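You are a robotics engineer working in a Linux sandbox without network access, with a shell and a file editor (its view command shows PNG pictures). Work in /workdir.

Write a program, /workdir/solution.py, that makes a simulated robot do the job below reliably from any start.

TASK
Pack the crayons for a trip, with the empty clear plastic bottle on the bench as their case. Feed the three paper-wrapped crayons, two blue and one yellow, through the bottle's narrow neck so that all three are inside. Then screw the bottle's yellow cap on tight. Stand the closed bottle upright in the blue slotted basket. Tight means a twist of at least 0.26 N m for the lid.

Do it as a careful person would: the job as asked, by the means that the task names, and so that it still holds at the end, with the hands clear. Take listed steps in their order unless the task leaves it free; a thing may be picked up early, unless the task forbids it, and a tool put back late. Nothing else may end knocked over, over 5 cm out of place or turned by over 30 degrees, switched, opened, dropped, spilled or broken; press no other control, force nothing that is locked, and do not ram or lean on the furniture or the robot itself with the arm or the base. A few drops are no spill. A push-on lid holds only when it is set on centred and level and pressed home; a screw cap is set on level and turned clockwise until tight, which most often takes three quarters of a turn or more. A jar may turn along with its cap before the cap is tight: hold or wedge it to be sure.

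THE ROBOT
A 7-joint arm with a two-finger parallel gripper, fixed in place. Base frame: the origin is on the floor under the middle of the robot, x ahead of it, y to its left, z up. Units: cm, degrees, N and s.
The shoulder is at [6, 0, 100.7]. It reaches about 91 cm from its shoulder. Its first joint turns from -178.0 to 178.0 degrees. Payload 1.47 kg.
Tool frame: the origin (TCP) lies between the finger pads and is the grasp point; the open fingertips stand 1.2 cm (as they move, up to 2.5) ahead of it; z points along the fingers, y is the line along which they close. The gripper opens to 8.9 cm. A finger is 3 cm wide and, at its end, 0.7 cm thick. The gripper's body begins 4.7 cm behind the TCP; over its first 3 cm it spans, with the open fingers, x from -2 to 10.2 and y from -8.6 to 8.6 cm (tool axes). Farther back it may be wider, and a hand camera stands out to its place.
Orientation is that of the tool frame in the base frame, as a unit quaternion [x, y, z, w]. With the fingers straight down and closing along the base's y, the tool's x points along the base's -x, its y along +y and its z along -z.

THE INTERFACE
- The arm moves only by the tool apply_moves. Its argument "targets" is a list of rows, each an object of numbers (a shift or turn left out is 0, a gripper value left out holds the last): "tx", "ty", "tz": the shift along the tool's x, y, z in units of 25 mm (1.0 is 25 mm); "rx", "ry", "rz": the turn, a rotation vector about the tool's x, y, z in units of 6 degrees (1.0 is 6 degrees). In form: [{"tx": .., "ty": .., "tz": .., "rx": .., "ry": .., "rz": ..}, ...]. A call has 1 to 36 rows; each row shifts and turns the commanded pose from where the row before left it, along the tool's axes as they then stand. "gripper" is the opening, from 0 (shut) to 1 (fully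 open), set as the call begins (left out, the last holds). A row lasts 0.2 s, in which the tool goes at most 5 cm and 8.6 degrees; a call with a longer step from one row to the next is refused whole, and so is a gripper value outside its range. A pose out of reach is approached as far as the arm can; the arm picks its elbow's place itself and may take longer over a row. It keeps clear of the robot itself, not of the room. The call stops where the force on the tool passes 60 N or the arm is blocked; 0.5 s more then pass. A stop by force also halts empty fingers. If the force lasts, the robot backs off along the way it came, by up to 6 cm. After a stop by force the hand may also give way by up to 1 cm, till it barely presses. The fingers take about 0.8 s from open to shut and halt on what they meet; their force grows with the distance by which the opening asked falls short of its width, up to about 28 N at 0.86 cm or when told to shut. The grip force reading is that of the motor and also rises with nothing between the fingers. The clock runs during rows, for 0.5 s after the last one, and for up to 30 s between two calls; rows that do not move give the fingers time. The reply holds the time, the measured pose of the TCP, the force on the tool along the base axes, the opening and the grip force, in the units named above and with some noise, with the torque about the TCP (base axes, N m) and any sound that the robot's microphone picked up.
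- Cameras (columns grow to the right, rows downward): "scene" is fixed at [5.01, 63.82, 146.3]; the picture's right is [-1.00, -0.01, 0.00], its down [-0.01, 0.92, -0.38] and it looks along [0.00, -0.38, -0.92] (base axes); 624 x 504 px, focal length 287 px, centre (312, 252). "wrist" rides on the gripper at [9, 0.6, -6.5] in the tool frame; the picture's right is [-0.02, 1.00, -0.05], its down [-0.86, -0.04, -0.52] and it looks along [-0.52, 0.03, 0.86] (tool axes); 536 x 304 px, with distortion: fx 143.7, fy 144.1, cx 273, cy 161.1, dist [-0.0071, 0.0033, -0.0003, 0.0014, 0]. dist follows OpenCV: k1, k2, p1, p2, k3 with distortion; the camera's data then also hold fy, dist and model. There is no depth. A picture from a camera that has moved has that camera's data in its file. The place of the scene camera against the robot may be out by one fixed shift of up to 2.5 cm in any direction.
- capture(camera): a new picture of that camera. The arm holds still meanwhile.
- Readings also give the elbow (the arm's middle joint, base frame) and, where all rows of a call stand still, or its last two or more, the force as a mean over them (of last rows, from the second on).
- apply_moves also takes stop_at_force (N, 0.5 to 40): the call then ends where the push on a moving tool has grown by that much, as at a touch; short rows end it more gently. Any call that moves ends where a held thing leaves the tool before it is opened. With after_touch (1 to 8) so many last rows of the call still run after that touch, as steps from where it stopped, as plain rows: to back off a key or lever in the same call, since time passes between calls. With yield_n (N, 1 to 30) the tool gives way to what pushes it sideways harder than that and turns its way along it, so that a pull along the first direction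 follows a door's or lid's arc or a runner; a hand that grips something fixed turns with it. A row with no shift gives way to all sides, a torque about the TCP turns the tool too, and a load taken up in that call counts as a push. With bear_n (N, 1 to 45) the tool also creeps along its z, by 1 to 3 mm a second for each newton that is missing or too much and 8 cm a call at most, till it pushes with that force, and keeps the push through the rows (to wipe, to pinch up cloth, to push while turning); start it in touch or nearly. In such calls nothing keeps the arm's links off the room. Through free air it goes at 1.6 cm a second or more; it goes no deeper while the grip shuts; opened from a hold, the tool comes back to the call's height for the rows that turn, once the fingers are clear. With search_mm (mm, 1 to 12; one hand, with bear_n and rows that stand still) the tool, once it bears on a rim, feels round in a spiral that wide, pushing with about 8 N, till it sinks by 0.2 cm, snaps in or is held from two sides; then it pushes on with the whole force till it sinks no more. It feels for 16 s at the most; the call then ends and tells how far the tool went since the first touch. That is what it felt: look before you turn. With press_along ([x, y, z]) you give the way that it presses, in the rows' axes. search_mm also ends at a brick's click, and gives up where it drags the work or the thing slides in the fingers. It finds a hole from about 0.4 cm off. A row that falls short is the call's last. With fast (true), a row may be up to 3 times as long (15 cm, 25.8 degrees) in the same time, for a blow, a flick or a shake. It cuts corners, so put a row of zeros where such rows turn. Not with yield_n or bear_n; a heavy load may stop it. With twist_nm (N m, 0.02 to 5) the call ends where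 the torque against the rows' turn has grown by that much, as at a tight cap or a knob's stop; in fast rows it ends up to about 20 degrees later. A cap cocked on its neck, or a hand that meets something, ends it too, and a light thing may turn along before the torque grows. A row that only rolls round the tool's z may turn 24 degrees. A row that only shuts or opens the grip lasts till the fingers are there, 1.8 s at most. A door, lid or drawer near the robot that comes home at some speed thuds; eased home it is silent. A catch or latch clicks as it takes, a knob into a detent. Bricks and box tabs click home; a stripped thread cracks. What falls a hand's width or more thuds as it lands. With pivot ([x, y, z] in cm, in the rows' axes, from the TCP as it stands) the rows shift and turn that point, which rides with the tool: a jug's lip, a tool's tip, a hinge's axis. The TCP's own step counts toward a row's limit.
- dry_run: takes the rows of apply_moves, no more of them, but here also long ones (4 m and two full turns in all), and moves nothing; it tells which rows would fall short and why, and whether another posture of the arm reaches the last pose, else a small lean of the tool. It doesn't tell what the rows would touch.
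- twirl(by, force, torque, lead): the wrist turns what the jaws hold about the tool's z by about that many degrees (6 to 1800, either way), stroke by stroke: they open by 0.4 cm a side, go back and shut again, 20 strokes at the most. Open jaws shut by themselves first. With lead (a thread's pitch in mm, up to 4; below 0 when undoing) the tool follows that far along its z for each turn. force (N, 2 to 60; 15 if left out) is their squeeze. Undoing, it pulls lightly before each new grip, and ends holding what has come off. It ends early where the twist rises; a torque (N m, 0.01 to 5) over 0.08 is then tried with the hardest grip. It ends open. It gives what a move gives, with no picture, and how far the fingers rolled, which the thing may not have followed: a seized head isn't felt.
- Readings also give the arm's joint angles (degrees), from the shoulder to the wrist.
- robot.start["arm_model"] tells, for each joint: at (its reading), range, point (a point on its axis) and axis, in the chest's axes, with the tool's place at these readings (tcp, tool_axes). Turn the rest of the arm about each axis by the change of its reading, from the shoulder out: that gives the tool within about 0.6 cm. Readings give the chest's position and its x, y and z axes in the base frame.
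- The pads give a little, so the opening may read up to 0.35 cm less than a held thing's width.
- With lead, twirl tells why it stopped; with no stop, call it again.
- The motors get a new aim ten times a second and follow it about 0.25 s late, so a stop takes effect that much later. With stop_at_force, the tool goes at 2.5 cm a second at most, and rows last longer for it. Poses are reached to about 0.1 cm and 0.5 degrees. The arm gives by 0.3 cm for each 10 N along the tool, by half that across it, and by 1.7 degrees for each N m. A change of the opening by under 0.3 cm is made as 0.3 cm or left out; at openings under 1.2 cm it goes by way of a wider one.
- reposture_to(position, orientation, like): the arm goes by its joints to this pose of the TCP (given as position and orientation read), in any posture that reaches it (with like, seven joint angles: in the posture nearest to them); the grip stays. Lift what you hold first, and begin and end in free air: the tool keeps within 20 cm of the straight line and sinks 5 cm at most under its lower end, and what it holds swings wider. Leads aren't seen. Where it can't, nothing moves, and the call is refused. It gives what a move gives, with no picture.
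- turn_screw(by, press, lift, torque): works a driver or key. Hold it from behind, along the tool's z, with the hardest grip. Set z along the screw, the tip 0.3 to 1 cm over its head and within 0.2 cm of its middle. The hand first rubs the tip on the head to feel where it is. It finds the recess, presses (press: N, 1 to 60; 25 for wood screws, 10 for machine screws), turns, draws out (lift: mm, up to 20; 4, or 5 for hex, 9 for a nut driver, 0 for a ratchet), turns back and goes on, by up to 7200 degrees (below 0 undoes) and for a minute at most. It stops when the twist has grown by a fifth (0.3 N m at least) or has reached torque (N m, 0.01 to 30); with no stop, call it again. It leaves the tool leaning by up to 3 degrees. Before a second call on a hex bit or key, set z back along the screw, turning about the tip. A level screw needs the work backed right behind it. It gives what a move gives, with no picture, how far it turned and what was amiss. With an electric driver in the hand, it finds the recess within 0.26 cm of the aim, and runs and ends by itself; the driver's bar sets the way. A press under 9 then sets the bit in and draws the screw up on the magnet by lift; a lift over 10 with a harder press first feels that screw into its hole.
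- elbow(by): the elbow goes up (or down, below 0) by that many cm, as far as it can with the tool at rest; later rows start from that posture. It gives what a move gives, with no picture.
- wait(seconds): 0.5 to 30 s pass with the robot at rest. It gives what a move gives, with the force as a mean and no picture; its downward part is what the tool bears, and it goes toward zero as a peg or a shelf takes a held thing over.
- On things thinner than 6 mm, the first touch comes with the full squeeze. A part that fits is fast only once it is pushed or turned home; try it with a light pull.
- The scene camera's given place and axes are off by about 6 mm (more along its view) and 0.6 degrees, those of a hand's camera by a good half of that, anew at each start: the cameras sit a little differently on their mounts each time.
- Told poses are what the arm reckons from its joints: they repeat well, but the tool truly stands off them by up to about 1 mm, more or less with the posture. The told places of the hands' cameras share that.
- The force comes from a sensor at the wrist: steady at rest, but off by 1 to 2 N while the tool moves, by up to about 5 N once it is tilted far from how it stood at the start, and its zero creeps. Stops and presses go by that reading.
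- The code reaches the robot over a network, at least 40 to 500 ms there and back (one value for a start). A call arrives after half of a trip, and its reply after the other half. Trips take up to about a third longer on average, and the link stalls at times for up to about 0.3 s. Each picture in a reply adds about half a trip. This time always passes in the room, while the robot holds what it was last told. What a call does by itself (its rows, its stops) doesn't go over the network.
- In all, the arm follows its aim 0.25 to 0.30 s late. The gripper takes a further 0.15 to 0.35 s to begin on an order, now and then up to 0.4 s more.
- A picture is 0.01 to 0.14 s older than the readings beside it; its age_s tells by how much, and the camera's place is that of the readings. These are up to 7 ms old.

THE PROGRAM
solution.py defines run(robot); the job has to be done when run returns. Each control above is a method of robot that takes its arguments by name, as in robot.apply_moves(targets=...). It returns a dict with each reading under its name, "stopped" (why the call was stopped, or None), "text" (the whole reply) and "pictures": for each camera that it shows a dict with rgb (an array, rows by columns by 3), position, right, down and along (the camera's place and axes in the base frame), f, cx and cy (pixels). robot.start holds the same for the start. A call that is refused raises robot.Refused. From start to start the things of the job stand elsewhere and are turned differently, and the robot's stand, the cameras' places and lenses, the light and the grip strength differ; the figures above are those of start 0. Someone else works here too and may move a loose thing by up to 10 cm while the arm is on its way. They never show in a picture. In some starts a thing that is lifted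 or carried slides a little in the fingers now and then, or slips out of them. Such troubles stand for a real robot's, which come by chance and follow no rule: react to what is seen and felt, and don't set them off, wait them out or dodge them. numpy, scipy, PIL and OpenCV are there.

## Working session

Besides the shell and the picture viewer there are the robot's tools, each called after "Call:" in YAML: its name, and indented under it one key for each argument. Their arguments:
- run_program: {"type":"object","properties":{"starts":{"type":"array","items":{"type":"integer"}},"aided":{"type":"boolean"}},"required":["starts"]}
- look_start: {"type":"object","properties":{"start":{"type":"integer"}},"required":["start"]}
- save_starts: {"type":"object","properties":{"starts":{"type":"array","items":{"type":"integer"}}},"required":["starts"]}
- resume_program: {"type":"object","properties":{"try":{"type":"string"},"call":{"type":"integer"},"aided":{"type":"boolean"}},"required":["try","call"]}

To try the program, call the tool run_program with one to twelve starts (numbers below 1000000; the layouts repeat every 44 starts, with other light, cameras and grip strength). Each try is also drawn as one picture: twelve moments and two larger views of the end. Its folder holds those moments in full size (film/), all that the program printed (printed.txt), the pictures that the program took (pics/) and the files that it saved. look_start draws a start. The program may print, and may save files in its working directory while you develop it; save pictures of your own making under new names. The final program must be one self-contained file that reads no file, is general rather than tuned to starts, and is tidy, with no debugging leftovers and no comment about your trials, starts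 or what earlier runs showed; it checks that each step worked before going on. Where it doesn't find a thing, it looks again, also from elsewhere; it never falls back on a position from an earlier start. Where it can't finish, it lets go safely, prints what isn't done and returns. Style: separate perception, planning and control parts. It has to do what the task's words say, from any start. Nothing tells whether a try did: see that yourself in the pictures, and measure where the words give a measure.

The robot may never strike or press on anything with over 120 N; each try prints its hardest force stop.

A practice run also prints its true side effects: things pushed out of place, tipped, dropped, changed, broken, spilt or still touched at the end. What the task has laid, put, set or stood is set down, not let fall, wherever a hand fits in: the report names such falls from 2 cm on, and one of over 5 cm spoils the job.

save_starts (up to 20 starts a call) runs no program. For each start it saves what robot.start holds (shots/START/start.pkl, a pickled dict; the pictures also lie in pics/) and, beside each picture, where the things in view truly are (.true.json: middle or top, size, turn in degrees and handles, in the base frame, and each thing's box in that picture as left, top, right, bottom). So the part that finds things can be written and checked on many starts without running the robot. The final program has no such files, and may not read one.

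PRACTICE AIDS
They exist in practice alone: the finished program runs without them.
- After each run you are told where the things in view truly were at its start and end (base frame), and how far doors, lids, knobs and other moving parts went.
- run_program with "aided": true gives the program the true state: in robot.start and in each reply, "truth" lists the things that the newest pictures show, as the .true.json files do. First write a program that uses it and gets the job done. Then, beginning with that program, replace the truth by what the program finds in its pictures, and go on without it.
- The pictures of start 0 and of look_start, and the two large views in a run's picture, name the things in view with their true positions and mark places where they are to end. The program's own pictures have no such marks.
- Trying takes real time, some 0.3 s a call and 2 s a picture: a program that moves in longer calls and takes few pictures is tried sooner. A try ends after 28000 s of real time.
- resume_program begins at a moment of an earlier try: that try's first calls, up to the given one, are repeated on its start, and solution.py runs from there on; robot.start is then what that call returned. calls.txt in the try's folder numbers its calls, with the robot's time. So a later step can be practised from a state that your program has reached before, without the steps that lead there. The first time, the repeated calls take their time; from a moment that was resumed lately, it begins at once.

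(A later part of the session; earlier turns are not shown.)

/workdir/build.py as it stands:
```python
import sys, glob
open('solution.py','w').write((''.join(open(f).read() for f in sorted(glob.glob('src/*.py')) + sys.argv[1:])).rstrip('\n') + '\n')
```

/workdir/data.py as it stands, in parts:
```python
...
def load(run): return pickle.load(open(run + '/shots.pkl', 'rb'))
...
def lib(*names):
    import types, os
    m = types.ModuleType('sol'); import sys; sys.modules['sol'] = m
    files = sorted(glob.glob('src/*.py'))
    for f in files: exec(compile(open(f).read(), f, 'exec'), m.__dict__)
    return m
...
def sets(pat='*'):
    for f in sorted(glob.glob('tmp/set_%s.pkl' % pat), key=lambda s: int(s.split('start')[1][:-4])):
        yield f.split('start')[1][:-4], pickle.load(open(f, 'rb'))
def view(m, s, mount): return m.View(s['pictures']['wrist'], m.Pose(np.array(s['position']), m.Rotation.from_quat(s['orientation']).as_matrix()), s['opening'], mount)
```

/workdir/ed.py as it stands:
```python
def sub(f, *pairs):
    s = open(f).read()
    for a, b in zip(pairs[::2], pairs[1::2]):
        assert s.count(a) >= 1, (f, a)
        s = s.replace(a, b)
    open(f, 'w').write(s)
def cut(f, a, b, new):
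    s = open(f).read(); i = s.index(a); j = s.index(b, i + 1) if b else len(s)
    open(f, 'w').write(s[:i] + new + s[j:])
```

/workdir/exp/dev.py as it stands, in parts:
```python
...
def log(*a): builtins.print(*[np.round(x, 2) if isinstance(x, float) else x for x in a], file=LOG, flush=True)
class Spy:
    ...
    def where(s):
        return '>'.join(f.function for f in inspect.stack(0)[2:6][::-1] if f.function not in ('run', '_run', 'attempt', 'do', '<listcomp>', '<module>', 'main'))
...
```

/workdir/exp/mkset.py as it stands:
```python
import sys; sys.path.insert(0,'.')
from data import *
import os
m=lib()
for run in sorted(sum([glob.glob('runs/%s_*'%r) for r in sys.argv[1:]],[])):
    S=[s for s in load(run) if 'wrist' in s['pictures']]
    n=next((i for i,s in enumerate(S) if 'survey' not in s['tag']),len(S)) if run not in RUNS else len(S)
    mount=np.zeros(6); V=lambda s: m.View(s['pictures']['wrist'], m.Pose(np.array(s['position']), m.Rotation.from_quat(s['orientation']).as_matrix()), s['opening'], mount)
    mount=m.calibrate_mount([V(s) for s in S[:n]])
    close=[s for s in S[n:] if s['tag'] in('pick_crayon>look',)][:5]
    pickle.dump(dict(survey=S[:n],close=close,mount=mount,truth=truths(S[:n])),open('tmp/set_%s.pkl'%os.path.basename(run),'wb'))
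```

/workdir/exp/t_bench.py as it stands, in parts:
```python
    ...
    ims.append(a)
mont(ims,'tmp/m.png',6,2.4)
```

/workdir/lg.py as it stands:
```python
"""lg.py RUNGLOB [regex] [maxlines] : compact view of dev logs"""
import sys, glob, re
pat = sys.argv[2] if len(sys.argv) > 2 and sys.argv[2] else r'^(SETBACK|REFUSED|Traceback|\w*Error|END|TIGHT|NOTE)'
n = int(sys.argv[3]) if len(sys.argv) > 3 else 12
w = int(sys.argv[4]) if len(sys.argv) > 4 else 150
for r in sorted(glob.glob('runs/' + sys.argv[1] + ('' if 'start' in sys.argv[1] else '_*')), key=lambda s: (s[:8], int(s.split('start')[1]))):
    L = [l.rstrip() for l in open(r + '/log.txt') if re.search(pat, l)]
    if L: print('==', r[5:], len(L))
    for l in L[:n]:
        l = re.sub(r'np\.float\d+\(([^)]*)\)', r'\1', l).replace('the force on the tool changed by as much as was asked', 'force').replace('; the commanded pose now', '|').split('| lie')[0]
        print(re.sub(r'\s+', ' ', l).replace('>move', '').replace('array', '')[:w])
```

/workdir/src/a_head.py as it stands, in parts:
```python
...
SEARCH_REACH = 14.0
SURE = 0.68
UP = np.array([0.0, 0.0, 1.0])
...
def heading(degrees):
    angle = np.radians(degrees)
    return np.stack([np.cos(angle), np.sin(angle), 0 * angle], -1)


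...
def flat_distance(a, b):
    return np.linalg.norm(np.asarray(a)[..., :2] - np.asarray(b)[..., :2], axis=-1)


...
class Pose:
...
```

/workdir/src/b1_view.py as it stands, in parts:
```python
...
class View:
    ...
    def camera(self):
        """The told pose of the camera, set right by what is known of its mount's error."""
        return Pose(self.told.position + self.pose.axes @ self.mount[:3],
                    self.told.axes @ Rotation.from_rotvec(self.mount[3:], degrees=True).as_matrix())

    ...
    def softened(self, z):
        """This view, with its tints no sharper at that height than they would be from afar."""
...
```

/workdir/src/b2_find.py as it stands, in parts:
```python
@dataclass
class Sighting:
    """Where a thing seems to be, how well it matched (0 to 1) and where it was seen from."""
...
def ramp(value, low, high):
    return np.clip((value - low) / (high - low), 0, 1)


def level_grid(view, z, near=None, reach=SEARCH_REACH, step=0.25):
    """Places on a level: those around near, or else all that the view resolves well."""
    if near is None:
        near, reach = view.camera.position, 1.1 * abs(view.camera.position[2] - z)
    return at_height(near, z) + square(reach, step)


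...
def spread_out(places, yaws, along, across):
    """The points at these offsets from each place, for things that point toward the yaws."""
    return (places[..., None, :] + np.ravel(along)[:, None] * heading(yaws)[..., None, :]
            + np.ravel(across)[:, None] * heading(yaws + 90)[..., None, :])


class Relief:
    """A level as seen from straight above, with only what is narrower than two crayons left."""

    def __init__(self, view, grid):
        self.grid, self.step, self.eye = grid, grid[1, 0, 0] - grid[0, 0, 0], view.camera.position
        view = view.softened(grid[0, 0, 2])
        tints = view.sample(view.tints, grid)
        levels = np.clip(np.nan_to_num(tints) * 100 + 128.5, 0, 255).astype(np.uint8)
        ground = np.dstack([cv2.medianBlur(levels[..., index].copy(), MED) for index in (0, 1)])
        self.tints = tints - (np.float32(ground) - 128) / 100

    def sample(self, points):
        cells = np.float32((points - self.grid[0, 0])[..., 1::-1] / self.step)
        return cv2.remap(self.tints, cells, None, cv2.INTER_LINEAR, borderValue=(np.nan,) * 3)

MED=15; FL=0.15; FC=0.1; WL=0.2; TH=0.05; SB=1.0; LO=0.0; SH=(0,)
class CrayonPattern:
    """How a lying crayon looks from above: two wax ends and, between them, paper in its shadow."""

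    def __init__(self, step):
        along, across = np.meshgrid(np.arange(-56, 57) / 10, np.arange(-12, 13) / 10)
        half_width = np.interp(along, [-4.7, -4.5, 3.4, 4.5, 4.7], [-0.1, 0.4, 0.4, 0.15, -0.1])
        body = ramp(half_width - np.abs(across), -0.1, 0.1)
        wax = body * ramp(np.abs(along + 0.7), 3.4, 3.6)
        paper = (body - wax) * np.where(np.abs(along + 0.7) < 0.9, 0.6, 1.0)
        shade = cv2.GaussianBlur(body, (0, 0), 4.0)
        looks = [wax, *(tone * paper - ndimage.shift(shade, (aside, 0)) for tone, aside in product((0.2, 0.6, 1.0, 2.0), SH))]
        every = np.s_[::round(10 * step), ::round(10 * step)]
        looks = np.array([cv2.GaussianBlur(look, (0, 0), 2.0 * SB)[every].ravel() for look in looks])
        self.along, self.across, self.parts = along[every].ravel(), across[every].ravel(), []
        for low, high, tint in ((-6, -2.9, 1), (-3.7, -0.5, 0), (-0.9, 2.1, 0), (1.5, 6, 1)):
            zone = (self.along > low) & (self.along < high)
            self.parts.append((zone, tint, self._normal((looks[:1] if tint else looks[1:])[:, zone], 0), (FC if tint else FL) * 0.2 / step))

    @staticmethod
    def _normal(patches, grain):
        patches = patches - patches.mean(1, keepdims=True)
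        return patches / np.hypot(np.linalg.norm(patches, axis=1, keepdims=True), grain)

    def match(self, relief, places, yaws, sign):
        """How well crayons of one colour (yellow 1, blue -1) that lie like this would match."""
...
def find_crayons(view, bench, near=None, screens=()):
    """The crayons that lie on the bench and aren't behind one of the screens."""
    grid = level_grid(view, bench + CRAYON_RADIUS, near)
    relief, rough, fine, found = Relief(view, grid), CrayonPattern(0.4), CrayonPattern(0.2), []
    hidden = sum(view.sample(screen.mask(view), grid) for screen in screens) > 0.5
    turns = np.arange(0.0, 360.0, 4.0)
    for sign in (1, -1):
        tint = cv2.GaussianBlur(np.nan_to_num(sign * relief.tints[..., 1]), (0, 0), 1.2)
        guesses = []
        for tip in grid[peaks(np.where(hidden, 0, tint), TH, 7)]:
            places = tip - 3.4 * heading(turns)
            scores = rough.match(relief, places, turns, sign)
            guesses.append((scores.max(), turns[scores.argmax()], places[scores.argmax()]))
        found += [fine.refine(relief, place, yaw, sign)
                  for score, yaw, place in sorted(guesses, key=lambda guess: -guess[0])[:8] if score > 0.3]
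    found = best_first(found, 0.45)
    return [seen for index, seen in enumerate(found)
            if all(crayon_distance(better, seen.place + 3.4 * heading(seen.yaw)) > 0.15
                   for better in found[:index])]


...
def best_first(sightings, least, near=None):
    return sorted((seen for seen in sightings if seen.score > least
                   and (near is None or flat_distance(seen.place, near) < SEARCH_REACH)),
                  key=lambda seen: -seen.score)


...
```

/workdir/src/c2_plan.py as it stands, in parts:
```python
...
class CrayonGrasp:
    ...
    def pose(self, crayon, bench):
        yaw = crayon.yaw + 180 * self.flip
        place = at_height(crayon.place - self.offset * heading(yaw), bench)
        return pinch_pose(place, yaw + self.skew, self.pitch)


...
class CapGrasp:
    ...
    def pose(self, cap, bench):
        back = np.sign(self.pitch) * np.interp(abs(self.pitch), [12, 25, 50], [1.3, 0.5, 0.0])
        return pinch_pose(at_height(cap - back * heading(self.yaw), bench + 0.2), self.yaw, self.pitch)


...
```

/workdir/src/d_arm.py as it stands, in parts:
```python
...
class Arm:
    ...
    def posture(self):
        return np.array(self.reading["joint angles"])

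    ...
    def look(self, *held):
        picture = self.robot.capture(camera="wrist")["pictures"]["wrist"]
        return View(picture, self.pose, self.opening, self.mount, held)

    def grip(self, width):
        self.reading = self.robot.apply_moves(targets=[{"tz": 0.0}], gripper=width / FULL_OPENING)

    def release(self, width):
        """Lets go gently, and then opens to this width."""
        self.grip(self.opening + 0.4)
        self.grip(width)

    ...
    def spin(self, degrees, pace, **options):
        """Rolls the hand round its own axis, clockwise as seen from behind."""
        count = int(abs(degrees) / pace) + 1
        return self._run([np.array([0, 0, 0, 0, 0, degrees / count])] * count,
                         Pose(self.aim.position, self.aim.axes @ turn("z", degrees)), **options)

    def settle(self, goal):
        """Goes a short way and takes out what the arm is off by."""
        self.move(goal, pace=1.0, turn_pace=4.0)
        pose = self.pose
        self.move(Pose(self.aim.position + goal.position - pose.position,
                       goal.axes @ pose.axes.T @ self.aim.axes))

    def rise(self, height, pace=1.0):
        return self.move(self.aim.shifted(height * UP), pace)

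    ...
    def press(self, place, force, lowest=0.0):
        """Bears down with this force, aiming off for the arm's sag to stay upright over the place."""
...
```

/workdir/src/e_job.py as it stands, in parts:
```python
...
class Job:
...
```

```bash
cd /workdir && export OMP_NUM_THREADS=1; sed -i 's/^MED=15; FL=0.15; FC=0.1; WL=0.2; TH=0.05; SB=1.0; LO=0.0; SH=(0,)/MED=15; FL=0.1; FC=0.07; WL=0.2; TH=0.05; SB=1.0; LO=0.0; SH=(-2,0,2)/' src/b2_find.py; python3 exp/t_cray.py; python3 exp/t_cray.py TH=0.035; python3 - <<'E'
from data import *
m=lib(); ims=[]
def show(v,bench,c,x):
    g=m.level_grid(v,bench+.4,c,8); r=m.Relief(v,g); t=np.nan_to_num(r.tints)
    a=np.nan_to_num(v.sample(v.rgb,g))[...,::-1]*1.3
    im=cv2.resize(np.clip(np.vstack([a,*[np.repeat((128+t[...,i]*k)[...,None],3,2) for i,k in((0,300),(1,400))]]),0,255).astype(np.uint8),None,fx=2,fy=2)
    cv2.putText(im,x,(0,10),0,.4,(0,0,255)); return im
for name,D in sets():
    T=[t for t in D['truth'] if t['name']=='crayon']; bench=min(t['centre'][2] for t in T)-.4
    for n,c in (('36',[54,70]),('23',[40,75]),('3',[57,67]),('1',[16.5,40]),('30',[41,89])):
        if n==name:
            vs=[view(m,s,D['mount']) for s in D['survey'][6:]]
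            sc=[max([a.score for a in m.find_crayons(v,bench,np.array(c)) if m.flat_distance(a.place,c)<2],default=0) for v in vs]
            for i in np.argsort(sc)[::-1][:3]: ims.append(show(vs[i],bench,np.array(c),'%s %.2f'%(n,sc[i])))
cv2.imwrite('tmp/m.png',np.hstack(ims))
E
```

```text
true [(0.76, '102'), (0.79, '1'), (0.83, '37'), (0.83, '4'), (0.85, '17'), (0.86, '1'), (0.86, '14'), (0.86, '4')] med 0.92
false [(0.75, '36', [54.0, 70.0], 'y'), (0.7, '30', [41.0, 89.0], 'y'), (0.67, '23', [40.0, 75.0], 'y'), (0.66, '3', [57.0, 67.0], 'y'), (0.66, '12', [51.0, 74.0], 'y')]
close 30 [0.84 0.87 0.88 0.91 0.91 0.91] mean [ 0.93 -0.02 -0.03 -0.03] max [0.96 0.25 0.16 1.3 ] t 2.3
true [(0.76, '102'), (0.79, '1'), (0.83, '37'), (0.83, '4'), (0.85, '17'), (0.86, '14'), (0.86, '4'), (0.87, '1')] med 0.92
false [(0.75, '36', [54.0, 70.0], 'y'), (0.67, '30', [42.0, 90.0], 'y'), (0.67, '23', [40.0, 75.0], 'y'), (0.66, '3', [57.0, 67.0], 'y'), (0.66, '12', [51.0, 74.0], 'y')]
close 30 [0.84 0.87 0.88 0.91 0.91 0.91] mean [ 0.93 -0.02 -0.03 -0.03] max [0.96 0.25 0.16 1.3 ] t 2.9
```

View /workdir/tmp/m.png

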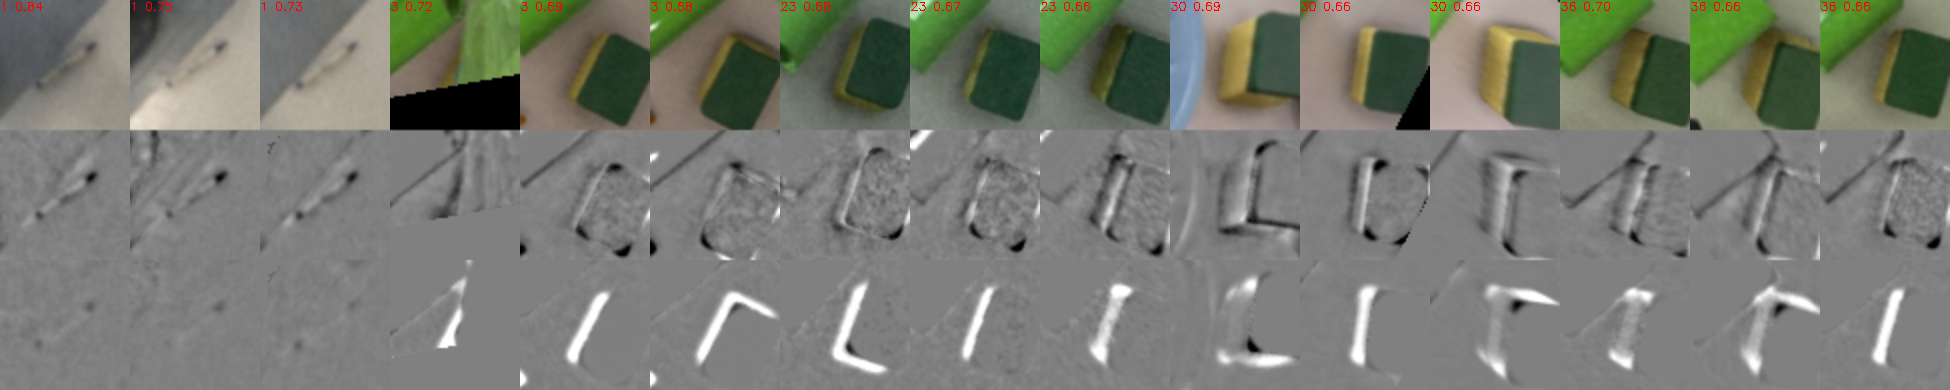

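```bash
cd /workdir && export OMP_NUM_THREADS=1; python3 - <<'E'
from ed import *
F='src/b2_find.py'
cut(F,'class Relief','@dataclass\nclass Vessel','''class Relief:
    """The tints on a level as seen from straight above, with only the narrow things left."""

    def __init__(self, view, grid):
        self.corner, self.step = grid[0, 0], grid[1, 0, 0] - grid[0, 0, 0]
        self.view = view.softened(self.corner[2])
        tints = view.sample(self.view.tints, grid)
        levels = np.clip(np.nan_to_num(tints) * 100 + 128.5, 0, 255).astype(np.uint8)
        ground = np.dstack([cv2.medianBlur(levels[..., index].copy(), 15) for index in (0, 1)])
        self.tints = np.nan_to_num(tints - (np.float32(ground) - 128) / 100)

    def sample(self, points):
        cells = np.float32((points - self.corner)[..., 1::-1] / self.step)
        return cv2.remap(self.tints, cells, None, cv2.INTER_LINEAR)


class CrayonPattern:
    """How a lying crayon looks from above: two wax ends and, between them, paper in its shadow."""
    # Butt, two halves of the paper and tip: from, to, which tint tells, its grain, and a weight.
    PARTS = ((-6.0, -2.9, 1, 0.014, 0.3), (-3.7, -0.5, 0, 0.02, 0.2), (-0.9, 2.1, 0, 0.02, 0.2),
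             (1.5, 6.0, 1, 0.014, 0.3))

    def __init__(self, step):
        along, across = np.meshgrid(np.arange(-56, 57) / 10, np.arange(-12, 13) / 10)
        half_width = np.interp(along, [-4.7, -4.5, 3.4, 4.5, 4.7], [-0.1, 0.4, 0.4, 0.15, -0.1])
        body = ramp(half_width - np.abs(across), -0.1, 0.1)
        wax = body * ramp(np.abs(along + 0.7), 3.4, 3.6)
        paper = (body - wax) * np.where(np.abs(along + 0.7) < 0.9, 0.6, 1.0)
        shade = cv2.GaussianBlur(body, (0, 0), 4.0)
        lightings = [tone * paper - ndimage.shift(shade, (aside, 0))
                     for tone, aside in product((0.2, 0.6, 1.0, 2.0), (-2, 0, 2))]
        every = np.s_[::round(10 * step), ::round(10 * step)]
        self.step, self.along, self.across = step, along[every].ravel(), across[every].ravel()
        self.looks = [np.array([cv2.GaussianBlur(look, (0, 0), 2.0)[every].ravel() for look in looks])
                      for looks in (lightings, [wax])]

    @staticmethod
    def _normal(patches, grain=0.0):
        patches = patches - patches.mean(1, keepdims=True)
        return patches / np.hypot(np.linalg.norm(patches, axis=1, keepdims=True), grain)

    def match(self, relief, places, yaws, sign):
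        """How well crayons of one colour (yellow 1, blue -1) that lie like this would match."""
        patches = relief.sample(spread_out(places, yaws, self.along, self.across)) * [1, sign]
        scores = 1.0
        for low, high, tint, grain, weight in self.PARTS:
            zone = (self.along > low) & (self.along < high)
            likeness = (self._normal(patches[:, zone, tint], grain / self.step)
                        @ self._normal(self.looks[tint][:, zone]).T)
            scores = scores * np.maximum(likeness.max(1), 0) ** weight
        return scores

    def refine(self, relief, place, yaw, sign):
        view, trials = relief.view, np.array([*product((0, -1, 1), repeat=3), (0, 0, 0)])
        for step in (0.3, 0.3, 0.15, 0.1, 0.05, 0.03):
            places = place + step * (trials[:, :1] * heading(yaw)
                                     + trials[:, 1:2] * heading(yaw + 90) / 2)
            yaws = np.append(yaw + 10 * step * trials[:-1, 2], yaw + 180) % 360
            scores = self.match(relief, places, yaws, sign)
            place, yaw = places[scores.argmax()], yaws[scores.argmax()]
        paper = view.sample(view.tints, place + np.outer(np.linspace(-3, 1.6, 8), heading(yaw)))
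        pale = ramp(np.abs(np.nan_to_num(paper[:, 1])).mean(), 0.5, 0.22)
        return Sighting(place, scores.max() * pale, view.camera.position, yaw,
                        "yellow" if sign > 0 else "blue")


''')
sub(F,'TH, 7','0.035, 7','found = best_first(found, 0.45)','found = best_first(found, 0.55)')
sub('src/a_head.py','SURE = 0.68','SURE = 0.72')
E
python3 exp/t_cray.py; grep -n "" runs/031_start4/log.txt | sed -n '/PLAN the cap/,/SETBACK the cap didn.t meet/p' | cut -c1-150 | cut -d: -f2- | grep -v swing | head -48
```

```text
true [(0.79, '1'), (0.8, '102'), (0.83, '37'), (0.83, '4'), (0.85, '17'), (0.86, '14'), (0.86, '4'), (0.87, '1')] med 0.92
false [(0.65, '23', [17.0, -0.0], 'b'), (0.64, '5', [21.0, 8.0], 'y'), (0.64, '14', [72.0, 18.0], 'y'), (0.63, '2', [57.0, 1.0], 'y'), (0.62, '102', [70.0, 16.0], 'y')]
close 30 [0.85 0.87 0.88 0.91 0.91 0.91] mean [ 0.93 -0.02 -0.03 -0.04] max [0.96 0.25 0.16 1.3 ] t 2.9
PLAN the cap CapGrasp(yaw=np.float64(120.0), pitch=0.0) 4.19
195 258.4 approach>withdraw>move [ 24.49  43.4  108.69] F [ 0.   0.3 -0.6] Mz -0.01 op 4.6  
196 259.2 pick_cap>approach>grip [ 24.47  43.41 108.71] F [ 0.   0.1 -0.4] Mz -0.01 op 4.6  
198 263.8 follow><genexpr>>move [38.9  45.17 83.04] F [-0.1  0.1 -0.3] Mz -0.01 op 4.6  
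199    shot 64 pick_cap>look 
CAP [39.   45.   76.71]
200 265.2 pick_cap>settle>move [38.92 45.04 80.57] F [-0.2  0.  -0.2] Mz 0.0 op 4.6  
201 266.0 pick_cap>settle>move [39.08 44.97 80.58] F [-0.3 -0.1 -0.3] Mz -0.01 op 4.6  
202 267.9 pick_cap>touch_down>move [38.99 44.98 78.9 ] F [-0.2 -0.1 -0.3] Mz 0.0 op 4.6  
203 269.5 pick_cap>take>grip [38.98 44.98 78.91] F [-0.2 -0.2 -0.3] Mz 0.0 op 3.17  
204    shot 65 pick_cap>take>look  HELD lid [ 0.05 -0.06  2.01] tilt 0
PLAN the neck 0.21
205 271.4 go_to>withdraw>move [39.03 44.97 82.96] F [-0.2  0.1 -0.2] Mz -0.01 op 3.17  
206 273.8 go_to>withdraw>move [ 34.27  38.84 108.59] F [ 0.1  0.  -0.9] Mz -0.01 op 3.17  
208 277.9 follow><genexpr>>move [ 24.52  43.51 106.02] F [-0.2  0.  -0.4] Mz -0.01 op 3.17  
209    shot 66 set_cap_on>sight_bottle>look  HELD lid [-0.03  0.09  1.72] tilt 1
RING [24.59 43.39 96.36] 0.81 0.14
210 280.5 set_cap_on>settle>move [ 24.29  43.08 101.15] F [-0.4  0.  -0.2] Mz 0.0 op 3.17  
211 281.3 set_cap_on>settle>move [ 24.12  43.14 101.16] F [-0.3 -0.2 -0.2] Mz -0.01 op 3.17  
212 282.4 set_cap_on>tare>rest [ 24.13  43.15 101.16] F [-0.3 -0.2 -0.2] Mz -0.01 op 3.17  
213 283.5 set_cap_on>tare>rest [ 24.13  43.15 101.16] F [-0.3 -0.1 -0.2] Mz -0.01 op 3.17  
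214 286.8 set_cap_on>touch_down>move [24.16 43.14 99.93] F [-0.2  0.   0.2] Mz -0.01 op 3.17  stopped in row 13: the force on the tool changed by 
RIM -0.45
215 288.1 follow><genexpr>>move [ 24.2   43.06 100.26] F [-0.4  0.1 -0.1] Mz -0.01 op 3.17  
216 290.1 follow><genexpr>>move [ 23.57  42.59 100.5 ] F [-0.2  0.1  0. ] Mz -0.02 op 3.12  
217 291.5 follow><genexpr>>move [23.59 42.57 99.97] F [-0.2 -0.1 -0.2] Mz 0.0 op 3.12  
218 293.5 follow><genexpr>>move [ 24.38  43.14 100.01] F [-0.3  0.   0.4] Mz -0.01 op 3.12  
219 295.6 follow><genexpr>>move [24.89 43.58 99.79] F [-0.6 -0.3  1.8] Mz 0.0 op 3.12  
220 296.8 follow><genexpr>>move [24.53 43.41 99.75] F [-0.1  0.   2.1] Mz 0.0 op 3.12  
221 298.2 set_cap_on>touch_down>move [24.55 43.44 99.75] F [-0.4  0.   0.7] Mz -0.01 op 3.12  stopped in row 4: the force on the tool changed by a
SUNK 0.18
SETBACK the cap didn't sink over the neck | stopped in row 4: the force on the tool changed by as much as was asked; the commanded pose now lies o
222    shot 67 look  HELD lid [-0.    0.08  1.55] tilt 1
SCENE 76.23 [54.73 41.17] ring [24.51 43.53 96.37] cap None [(55.5, 6.9, 229, 'y', 0.54), (85.7, 37.7, 74, 'y', 0.49), (21.1, 85.2, 252, 'b', 0.48
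PLAN the neck 0.33
267 347.7 follow><genexpr>>move [ 24.48  43.53 105.92] F [-0.6  0.  -0.1] Mz -0.01 op 3.12  
268    shot 87 set_cap_on>sight_bottle>look  HELD lid [0.02 0.1  1.02] tilt 0
RING [24.59 43.45 96.37] 0.82 0.11
269 349.5 set_cap_on>settle>move [ 24.14  43.15 101.19] F [-0.5  0.2 -0.4] Mz 0.0 op 3.12  
270 350.3 set_cap_on>settle>move [ 24.15  43.13 101.18] F [-0.4  0.2 -0.4] Mz 0.0 op 3.12  
271 351.4 set_cap_on>tare>rest [ 24.15  43.13 101.18] F [-0.4  0.2 -0.4] Mz 0.0 op 3.12  
272 352.6 set_cap_on>tare>rest [ 24.15  43.13 101.18] F [-0.4  0.2 -0.4] Mz 0.0 op 3.12  
273 356.2 set_cap_on>touch_down>move [24.22 43.17 99.34] F [-0.4  0.  -0.5] Mz 0.0 op 3.12  
SETBACK the cap didn't meet the neck | None
```

```bash
cd /workdir && grep -n "" runs/031_start6/log.txt | sed -n '/SUNK/,/TIGHT/p' | cut -c1-130 | cut -d: -f2-; for s in 0 3 6 7; do grep -E "HELD|^RIM|^SUNK|^DOWN|^TOP|^FLOOR" runs/031_start$s/log.txt | grep -vE "take>look.*crayon|sight_bottle>look.*crayon" | sed -E 's/.*HELD//' | tr -s ' ' | tr '\n' ';'; echo; done
```

```text
SUNK 0.64
255 331.1 set_cap_on>press>move [ 48.95 -19.76  99.95] F [-0.9 -0.4  3.7] Mz 0.0 op 3.12  
256 331.9 set_cap_on>press>move [ 48.92 -19.74  99.95] F [-0.8 -0.5  5.2] Mz 0.01 op 3.12  
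257 334.3 set_cap_on>spin [ 48.92 -19.69  99.84] F [ 0.4 -1.1  3.3] Mz -0.01 op 3.12  
258 335.1 set_cap_on>press>move [ 48.94 -19.7   99.82] F [-0.1 -0.9  7.7] Mz -0.01 op 3.12  
259 337.6 set_cap_on>spin [ 48.94 -19.72  99.74] F [-0.1 -1.6  5.9] Mz 0.0 op 3.12  
260 338.6 set_cap_on>press>move [ 48.95 -19.84  99.71] F [-0.3 -1.9 12. ] Mz 0.01 op 3.12  
261 339.5 set_cap_on>press>move [ 48.98 -19.69  99.7 ] F [-0.2 -2.3 12.2] Mz 0.0 op 3.12  
262 341.9 set_cap_on>spin [ 48.98 -19.57  99.63] F [ 0.3 -0.2 12.3] Mz 0.05 op 3.12  
263 343.1 set_cap_on>press>move [ 48.94 -19.65  99.66] F [0.6 0.3 4.1] Mz 0.03 op 3.12  
264 343.9 set_cap_on>press>move [ 48.9  -19.73  99.66] F [0.3 0.5 2.6] Mz 0.01 op 3.12  
DOWN 0.94
265 345.1 set_cap_on>release>grip [ 48.88 -19.71  99.54] F [-0.3 -0.4  0.4] Mz 0.01 op 3.52  
266 346.4 set_cap_on>release>grip [ 48.88 -19.71  99.55] F [-0.4 -0.4  0.3] Mz 0.0 op 4.65  
267 349.8 tighten>spin [ 48.8  -19.72  99.55] F [-0.4 -1.3  0.4] Mz 0.0 op 4.65  
268 350.6 tighten>settle>move [ 48.81 -19.67 100.16] F [-0.7 -0.7  0.1] Mz 0.0 op 4.65  
269 351.4 tighten>settle>move [ 48.93 -19.71 100.02] F [-0.9 -0.5  0.6] Mz 0.01 op 4.65  
270 352.5 tighten>tare>rest [ 48.93 -19.7  100.03] F [-0.9 -0.4  0.6] Mz 0.01 op 4.65  
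271 353.5 tighten>tare>rest [ 48.93 -19.7  100.03] F [-0.9 -0.4  0.7] Mz 0.01 op 4.65  
272 355.5 tighten>grip [ 48.93 -19.7  100.03] F [-0.9 -0.4  0.8] Mz 0.01 op 3.15  
273 356.5 bear_and_turn>press>move [ 48.98 -19.7  100.03] F [-1.4  0.   5.2] Mz 0.0 op 3.15  
274 357.5 bear_and_turn>press>move [ 48.93 -19.77 100.  ] F [-1.   0.5  9.3] Mz 0.01 op 3.15  
275 358.5 bear_and_turn>press>move [ 48.85 -19.8  100.  ] F [-1.1 -0.7 16.1] Mz 0.0 op 3.15  
276 362.2 tighten>bear_and_turn>spin [ 48.88 -19.82 100.  ] F [-1.1 -1.3 15.5] Mz 0.09 op 3.15  
TWIST 16.0 True [15.45 -0.01] False [14.85  0.08] -0.03 3.15
277 363.4 bear_and_turn>press>move [ 48.87 -19.83  99.99] F [-1.3 -1.7 26.8] Mz 0.01 op 3.15  
278 366.2 tighten>bear_and_turn>spin [ 48.83 -19.68 100.04] F [-0.6 -0.6  1.4] Mz 0.01 op 3.15  stopped in row 7: the torque g
TWIST 26.0 True [26.15  0.  ] True [0.75 0.  ] 0.01 3.15
279 367.1 bear_and_turn>press>move [ 48.93 -19.67 100.05] F [-0.8  0.2  2.8] Mz 0.02 op 3.15  
280 368.3 tighten>release>grip [ 48.86 -19.77  99.89] F [-0.8 -0.5 -0.1] Mz 0.0 op 3.55  
281 369.7 tighten>release>grip [ 48.86 -19.77  99.89] F [-0.9 -0.6 -0.2] Mz 0.01 op 4.55  
282 371.3 tighten>rise>move [ 48.9  -19.73 105.  ] F [-0.6 -0.8  0.2] Mz 0.01 op 4.55  
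TIGHT 0.36
 crayon [ 0.41 -0.04 3.27] tilt 90; crayon [0.4 0.01 3.35] tilt 90; crayon [ 0.41 -0.03 3.37] tilt 90; crayon [ 0.44 -0.02 3.32] tilt 90; crayon [0.36 0.03 3.4 ] tilt 90; crayon [0.4 0. 3.41] tilt 90; lid [-1.3 0.06 2.19] tilt 0; lid [-0.1 -0.05 2.11] tilt 0; lid [-0.06 -0.03 2.09] tilt 0;RIM -0.11;SUNK 0.67;DOWN 0.93;TOP -0.06; lid [-0.1 0.03 1.29] tilt 0; lid [-0.03 0.08 1.37] tilt 20; lid [0. 0.08 1.29] tilt 1;FLOOR [ 0.12 -0.09 0.4 ]; lid [-0. 0.4 4.59] tilt 0;
 crayon [ 0.45 -0.02 2.99] tilt 90; crayon [0.46 0.01 3. ] tilt 90; crayon [0.27 0.11 3.29] tilt 90; crayon [0.25 0.02 3.29] tilt 90; crayon [0.33 0.05 3.27] tilt 90; crayon [0.35 0.06 3.3 ] tilt 90; lid [-0.93 -0.03 2.37] tilt 0; lid [ 0.05 -0.02 2.07] tilt 0; lid [ 0.05 -0.09 1.56] tilt 0;RIM -0.54;SUNK 0.64;DOWN 0.99;TOP 0.39; lid [0.15 0.06 0.88] tilt 0; lid [0.09 0. 0.87] tilt 14; lid [0.12 0.09 0.91] tilt 0;FLOOR [ 0.15 -0.16 0.43]; lid [0.19 0.01 3.96] tilt 0;
 crayon [ 0.38 -0.02 3.29] tilt 90; crayon [ 0.31 -0. 3.3 ] tilt 90; crayon [ 0.46 -0.1 2.84] tilt 92; crayon [ 0.48 -0.1 2.83] tilt 92; crayon [ 0.25 -0.08 3.4 ] tilt 93; crayon [ 0.11 -0.05 3.41] tilt 93; lid [-0.13 -0.02 2.09] tilt 0; lid [-0.07 -0.07 2.12] tilt 0;RIM -0.05;SUNK 0.64;DOWN 0.94; lid [-0.09 0.04 1.53] tilt 0; lid [-0.09 -0. 1.52] tilt 20; lid [-0.1 0.02 1.44] tilt 0;FLOOR [-1.11 -0.37 0.41]; lid [-0.1 0.07 4.7 ] tilt 0;
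 crayon [0.65 0.05 3.02] tilt 90; crayon [0.64 0.01 2.99] tilt 90; crayon [0.36 0.03 3.35] tilt 90; crayon [0.33 0.07 3.29] tilt 90; crayon [0.02 0.07 3.62] tilt 90; crayon [0.08 0.03 3.55] tilt 90; lid [-0.08 -0.07 1.97] tilt 0; lid [-0.01 -0.03 1.99] tilt 0;RIM 0.07;SUNK 0.64;DOWN 0.95;TOP -0.09; lid [-0.15 -0.02 1.45] tilt 0; lid [-0.18 -0.09 1.52] tilt 14; lid [-0.19 -0.03 1.49] tilt 0;FLOOR [ 0.17 -0.15 0.44]; lid [-0.11 0.01 4.57] tilt 0;
```

```bash
cd /workdir
cat > exp/tight3.py <<'E'

def _run(robot):
    job = Job(robot); arm = job.arm; axis = arm.pose.position; arm.zero = np.array([0.7, 0.01])
    def truth():
        arm.look(); d = {t['name']: t['yaw'] for t in SPY.truth if t['name'] in ('water bottle', 'lid') and flat_distance(t['centre'], arm.pose.position) < 5}
        return d['water bottle'], (d['lid'] - d['water bottle']) % 360
    def turn_(tag, P, deg=30, pace=3.0, **kw):
        ok = arm.press(axis, P); t0 = arm.load[1]; r = arm.spin(deg, pace, **kw)
        log('NOTE', tag, ok, r, kw, 't0 %.2f' % t0, arm.load, truth())
    def creep(P, step, n):
        arm.press(axis, P); out = []
        for _ in range(n): arm.spin(step, 3.0); out.append(arm.load[1])
        log('NOTE creep', P, step, np.array(out), arm.load[0], truth())
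    log('NOTE', truth())
    turn_('a', 16); turn_('a', 16); turn_('a', 16)
    creep(16, 0.5, 8); creep(34, -0.5, 14)
    turn_('b', 26); turn_('b', 26)
    for thr in (0.36, 0.3, 0.25, 0.2): turn_('b', 26, 20, twist_nm=thr)
    creep(26, 0.5, 10); creep(38, -0.5, 16)
    arm.press(axis, 2); arm.release(4.6); arm.rise(4)
E
python3 build.py exp/dev.py exp/tight3.py
```

```text
(no output)
```

Call:
resume_program:
  try: "031_start6"
  call: 272
  aided: true

```text
start 6: the program ran to its end; ended at 455 s after 107 calls; force stops 0; side effects: none; picture: runs/032_start6/film.png
truly, at the start (base frame, cm): crayon middle [48.5, 19.7, 76.9], turned -115.0 degrees; bottle top [61.4, 28.3, 76.9], turned 118.0 degrees; crayon middle [48.3, 52.7, 76.9], turned 165.0 degrees; crayon middle [50.4, 40.2, 76.9], turned -31.0 degrees; water bottle middle [61.4, 28.3, 87.2], turned 118.0 degrees
truly, at the end (base frame, cm): crayon middle [49.4, -19.6, 81.0], turned -58.0 degrees; crayon middle [48.4, -20.2, 81.2], turned -176.0 degrees; crayon middle [48.3, -19.2, 81.2], turned -94.0 degrees; water bottle middle [48.9, -19.8, 87.2], turned -136.0 degrees; lid middle [48.9, -19.8, 97.6], turned 19.0 degrees; waste basket middle [72.2, -12.6, 87.1], turned -11.0 degrees; paper ball middle [79.0, -28.0, 78.7], turned 6.0 degrees
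```

```bash
cd /workdir && python3 lg.py 032 "NOTE|Trace|Error" 30 220
```

```text
== 032_start6 14
NOTE (27.0, 155.0)
NOTE a True True {} t0 -0.03 [15.3 0.08] (-2.0, 154.0)
NOTE a True True {} t0 -0.03 [16.1 0.11] (-31.0, 154.0)
NOTE a True True {} t0 -0.04 [16.1 0.08] (-61.0, 154.0)
NOTE creep 16 0.5 [0.03 0.03 0.03 0.02 0.03 0.02 0.03 0.01] 17.5 (-64.0, 154.0)
NOTE creep 34 -0.5 [-0.06 -0.06 -0.04 -0.04 -0.05 -0.04 -0.03 -0.04 -0.04 -0.04 -0.02 -0.07 -0.04 -0.04] 34.2 (-58.0, 156.0)
NOTE b True True {} t0 -0.02 [24.8 0.17] (-86.0, 154.0)
NOTE b True True {} t0 -0.04 [27.5 0.15] (-115.0, 154.0)
NOTE b True True {'twist_nm': 0.36} t0 -0.03 [25.5 0.14] (-134.0, 154.0)
NOTE b True False {'twist_nm': 0.3} t0 0.00 [ 1.1 -0.01] (-136.0, 154.0)
NOTE b True False {'twist_nm': 0.25} t0 0.00 [1.1 0. ] (-138.0, 155.0)
NOTE b True False {'twist_nm': 0.2} t0 -0.01 [1.4 0. ] (-140.0, 155.0)
NOTE creep 26 0.5 [0. 0.05 0.04 0.03 0.07 0.06 0.03 0.13 0.03 0.04] 27.5 (-144.0, 155.0)
NOTE creep 38 -0.5 [-0.03 -0.05 -0.04 -0.04 -0.03 -0.04 -0.06 -0.06 -0.03 -0.04 -0.03 -0.04 -0.05 -0.03 -0.04 -0.04] 38.9 (-137.0, 156.0)
```

```bash
cd /workdir && python3 - <<'E'
from ed import *
cut('exp/tight3.py',"    turn_('a', 16); turn_","    arm.press(axis, 2); arm.release",'''    turn_('tight', 26)
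    for P in (5, 9, 14, 20, 26): turn_('undo', P, -15)
    for P in (16, 26, 38):
        for thr in (0.1, 0.18, 0.26, 0.34):
            turn_('tight', P, 70); turn_('undo', 40, -15, 1.5, twist_nm=thr)
            if arm.posture[6] > 80: arm.press(axis, 2); arm.release(4.6); arm.spin(-240, 22); arm.settle(Pose(axis, arm.aim.axes)); arm.grip(0)
''')
E
python3 build.py exp/dev.py exp/tight3.py
```

```text
(no output)
```

Call:
resume_program:
  try: "031_start6"
  call: 272
  aided: true

```text
start 6: the program ran to its end; ended at 583 s after 157 calls; force stops 0; side effects: none; picture: runs/033_start6/film.png
truly, at the start (base frame, cm): crayon middle [48.5, 19.7, 76.9], turned -115.0 degrees; bottle top [61.4, 28.3, 76.9], turned 118.0 degrees; crayon middle [48.3, 52.7, 76.9], turned 165.0 degrees; crayon middle [50.4, 40.2, 76.9], turned -31.0 degrees; water bottle middle [61.4, 28.3, 87.2], turned 118.0 degrees
truly, at the end (base frame, cm): crayon middle [48.7, -20.4, 81.0], turned 163.0 degrees; crayon middle [48.9, -19.2, 81.1], turned 44.0 degrees; crayon middle [49.6, -19.6, 80.8], turned 100.0 degrees; water bottle middle [49.0, -19.9, 87.2], turned 86.0 degrees; blue waste basket top [72.2, -12.6, 76.9], turned -11.0 degrees; lid middle [49.0, -19.9, 97.6], turned -109.0 degrees; waste basket middle [72.2, -12.6, 87.1], turned -11.0 degrees; paper ball middle [79.0, -28.0, 78.7], turned 6.0 degrees
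```

```bash
cd /workdir && python3 lg.py 033 "NOTE|Trace|Error" 40 220
```

```text
== 033_start6 31
NOTE (27.0, 155.0)
NOTE tight True True {} t0 -0.01 [25.8 0.15] (-2.0, 155.0)
NOTE undo True True {} t0 -0.01 [ 4.6 -0.02] (14.0, 154.0)
NOTE undo True True {} t0 0.02 [ 9.1 -0.03] (16.0, 167.0)
NOTE undo True True {} t0 0.00 [15.2 -0.02] (17.0, 181.0)
NOTE undo True True {} t0 0.00 [18.5 -0.02] (17.0, 196.0)
NOTE undo True True {} t0 0.01 [-0.3 0. ] (32.0, 196.0)
NOTE tight True True {} t0 0.00 [17.3 0.01] (-37.0, 195.0)
NOTE undo True False {'twist_nm': 0.1} t0 0.00 [ 2.4 -0.01] (-29.0, 195.0)
NOTE tight True True {} t0 -0.02 [16.3 0.01] (-98.0, 195.0)
NOTE undo True True {'twist_nm': 0.18} t0 0.01 [40.6 -0.03] (-79.0, 191.0)
NOTE tight True True {} t0 -0.03 [16.9 0.02] (-147.0, 189.0)
NOTE undo True True {'twist_nm': 0.26} t0 0.06 [41.3 0.03] (-128.0, 187.0)
NOTE tight True True {} t0 -0.03 [11.9 0.01] (166.0, 183.0)
NOTE undo True True {'twist_nm': 0.34} t0 -0.02 [43.4 -0.08] (-180.0, 184.0)
NOTE tight True True {} t0 0.05 [24.8 0.06] (111.0, 180.0)
NOTE undo True False {'twist_nm': 0.1} t0 0.07 [2.5 0.01] (109.0, 181.0)
NOTE tight True True {} t0 -0.02 [21.5 0.09] (66.0, 155.0)
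NOTE undo True True {'twist_nm': 0.18} t0 0.00 [40.4 -0.09] (73.0, 162.0)
NOTE tight True True {} t0 -0.01 [24.7 0.06] (12.0, 154.0)
NOTE undo True True {'twist_nm': 0.26} t0 0.01 [39.3 -0.05] (17.0, 164.0)
NOTE tight True True {} t0 0.03 [25.9 0.2] (-43.0, 154.0)
NOTE undo True True {'twist_nm': 0.34} t0 0.01 [40.3 -0.04] (-40.0, 165.0)
NOTE tight True True {} t0 0.04 [37.7 0.19] (-99.0, 154.0)
NOTE undo True False {'twist_nm': 0.1} t0 -0.02 [1.6 0. ] (-100.0, 156.0)
NOTE tight True True {} t0 0.01 [37.5 0.19] (-167.0, 154.0)
NOTE undo True True {'twist_nm': 0.18} t0 -0.02 [39.6 -0.04] (-162.0, 164.0)
NOTE tight True True {} t0 0.01 [37.9 0.21] (138.0, 155.0)
NOTE undo True True {'twist_nm': 0.26} t0 0.01 [39.6 -0.04] (142.0, 165.0)
NOTE tight True True {} t0 0.02 [37.4 0.24] (83.0, 154.0)
NOTE undo True True {'twist_nm': 0.34} t0 0.00 [39.6 -0.04] (86.0, 166.0)
```

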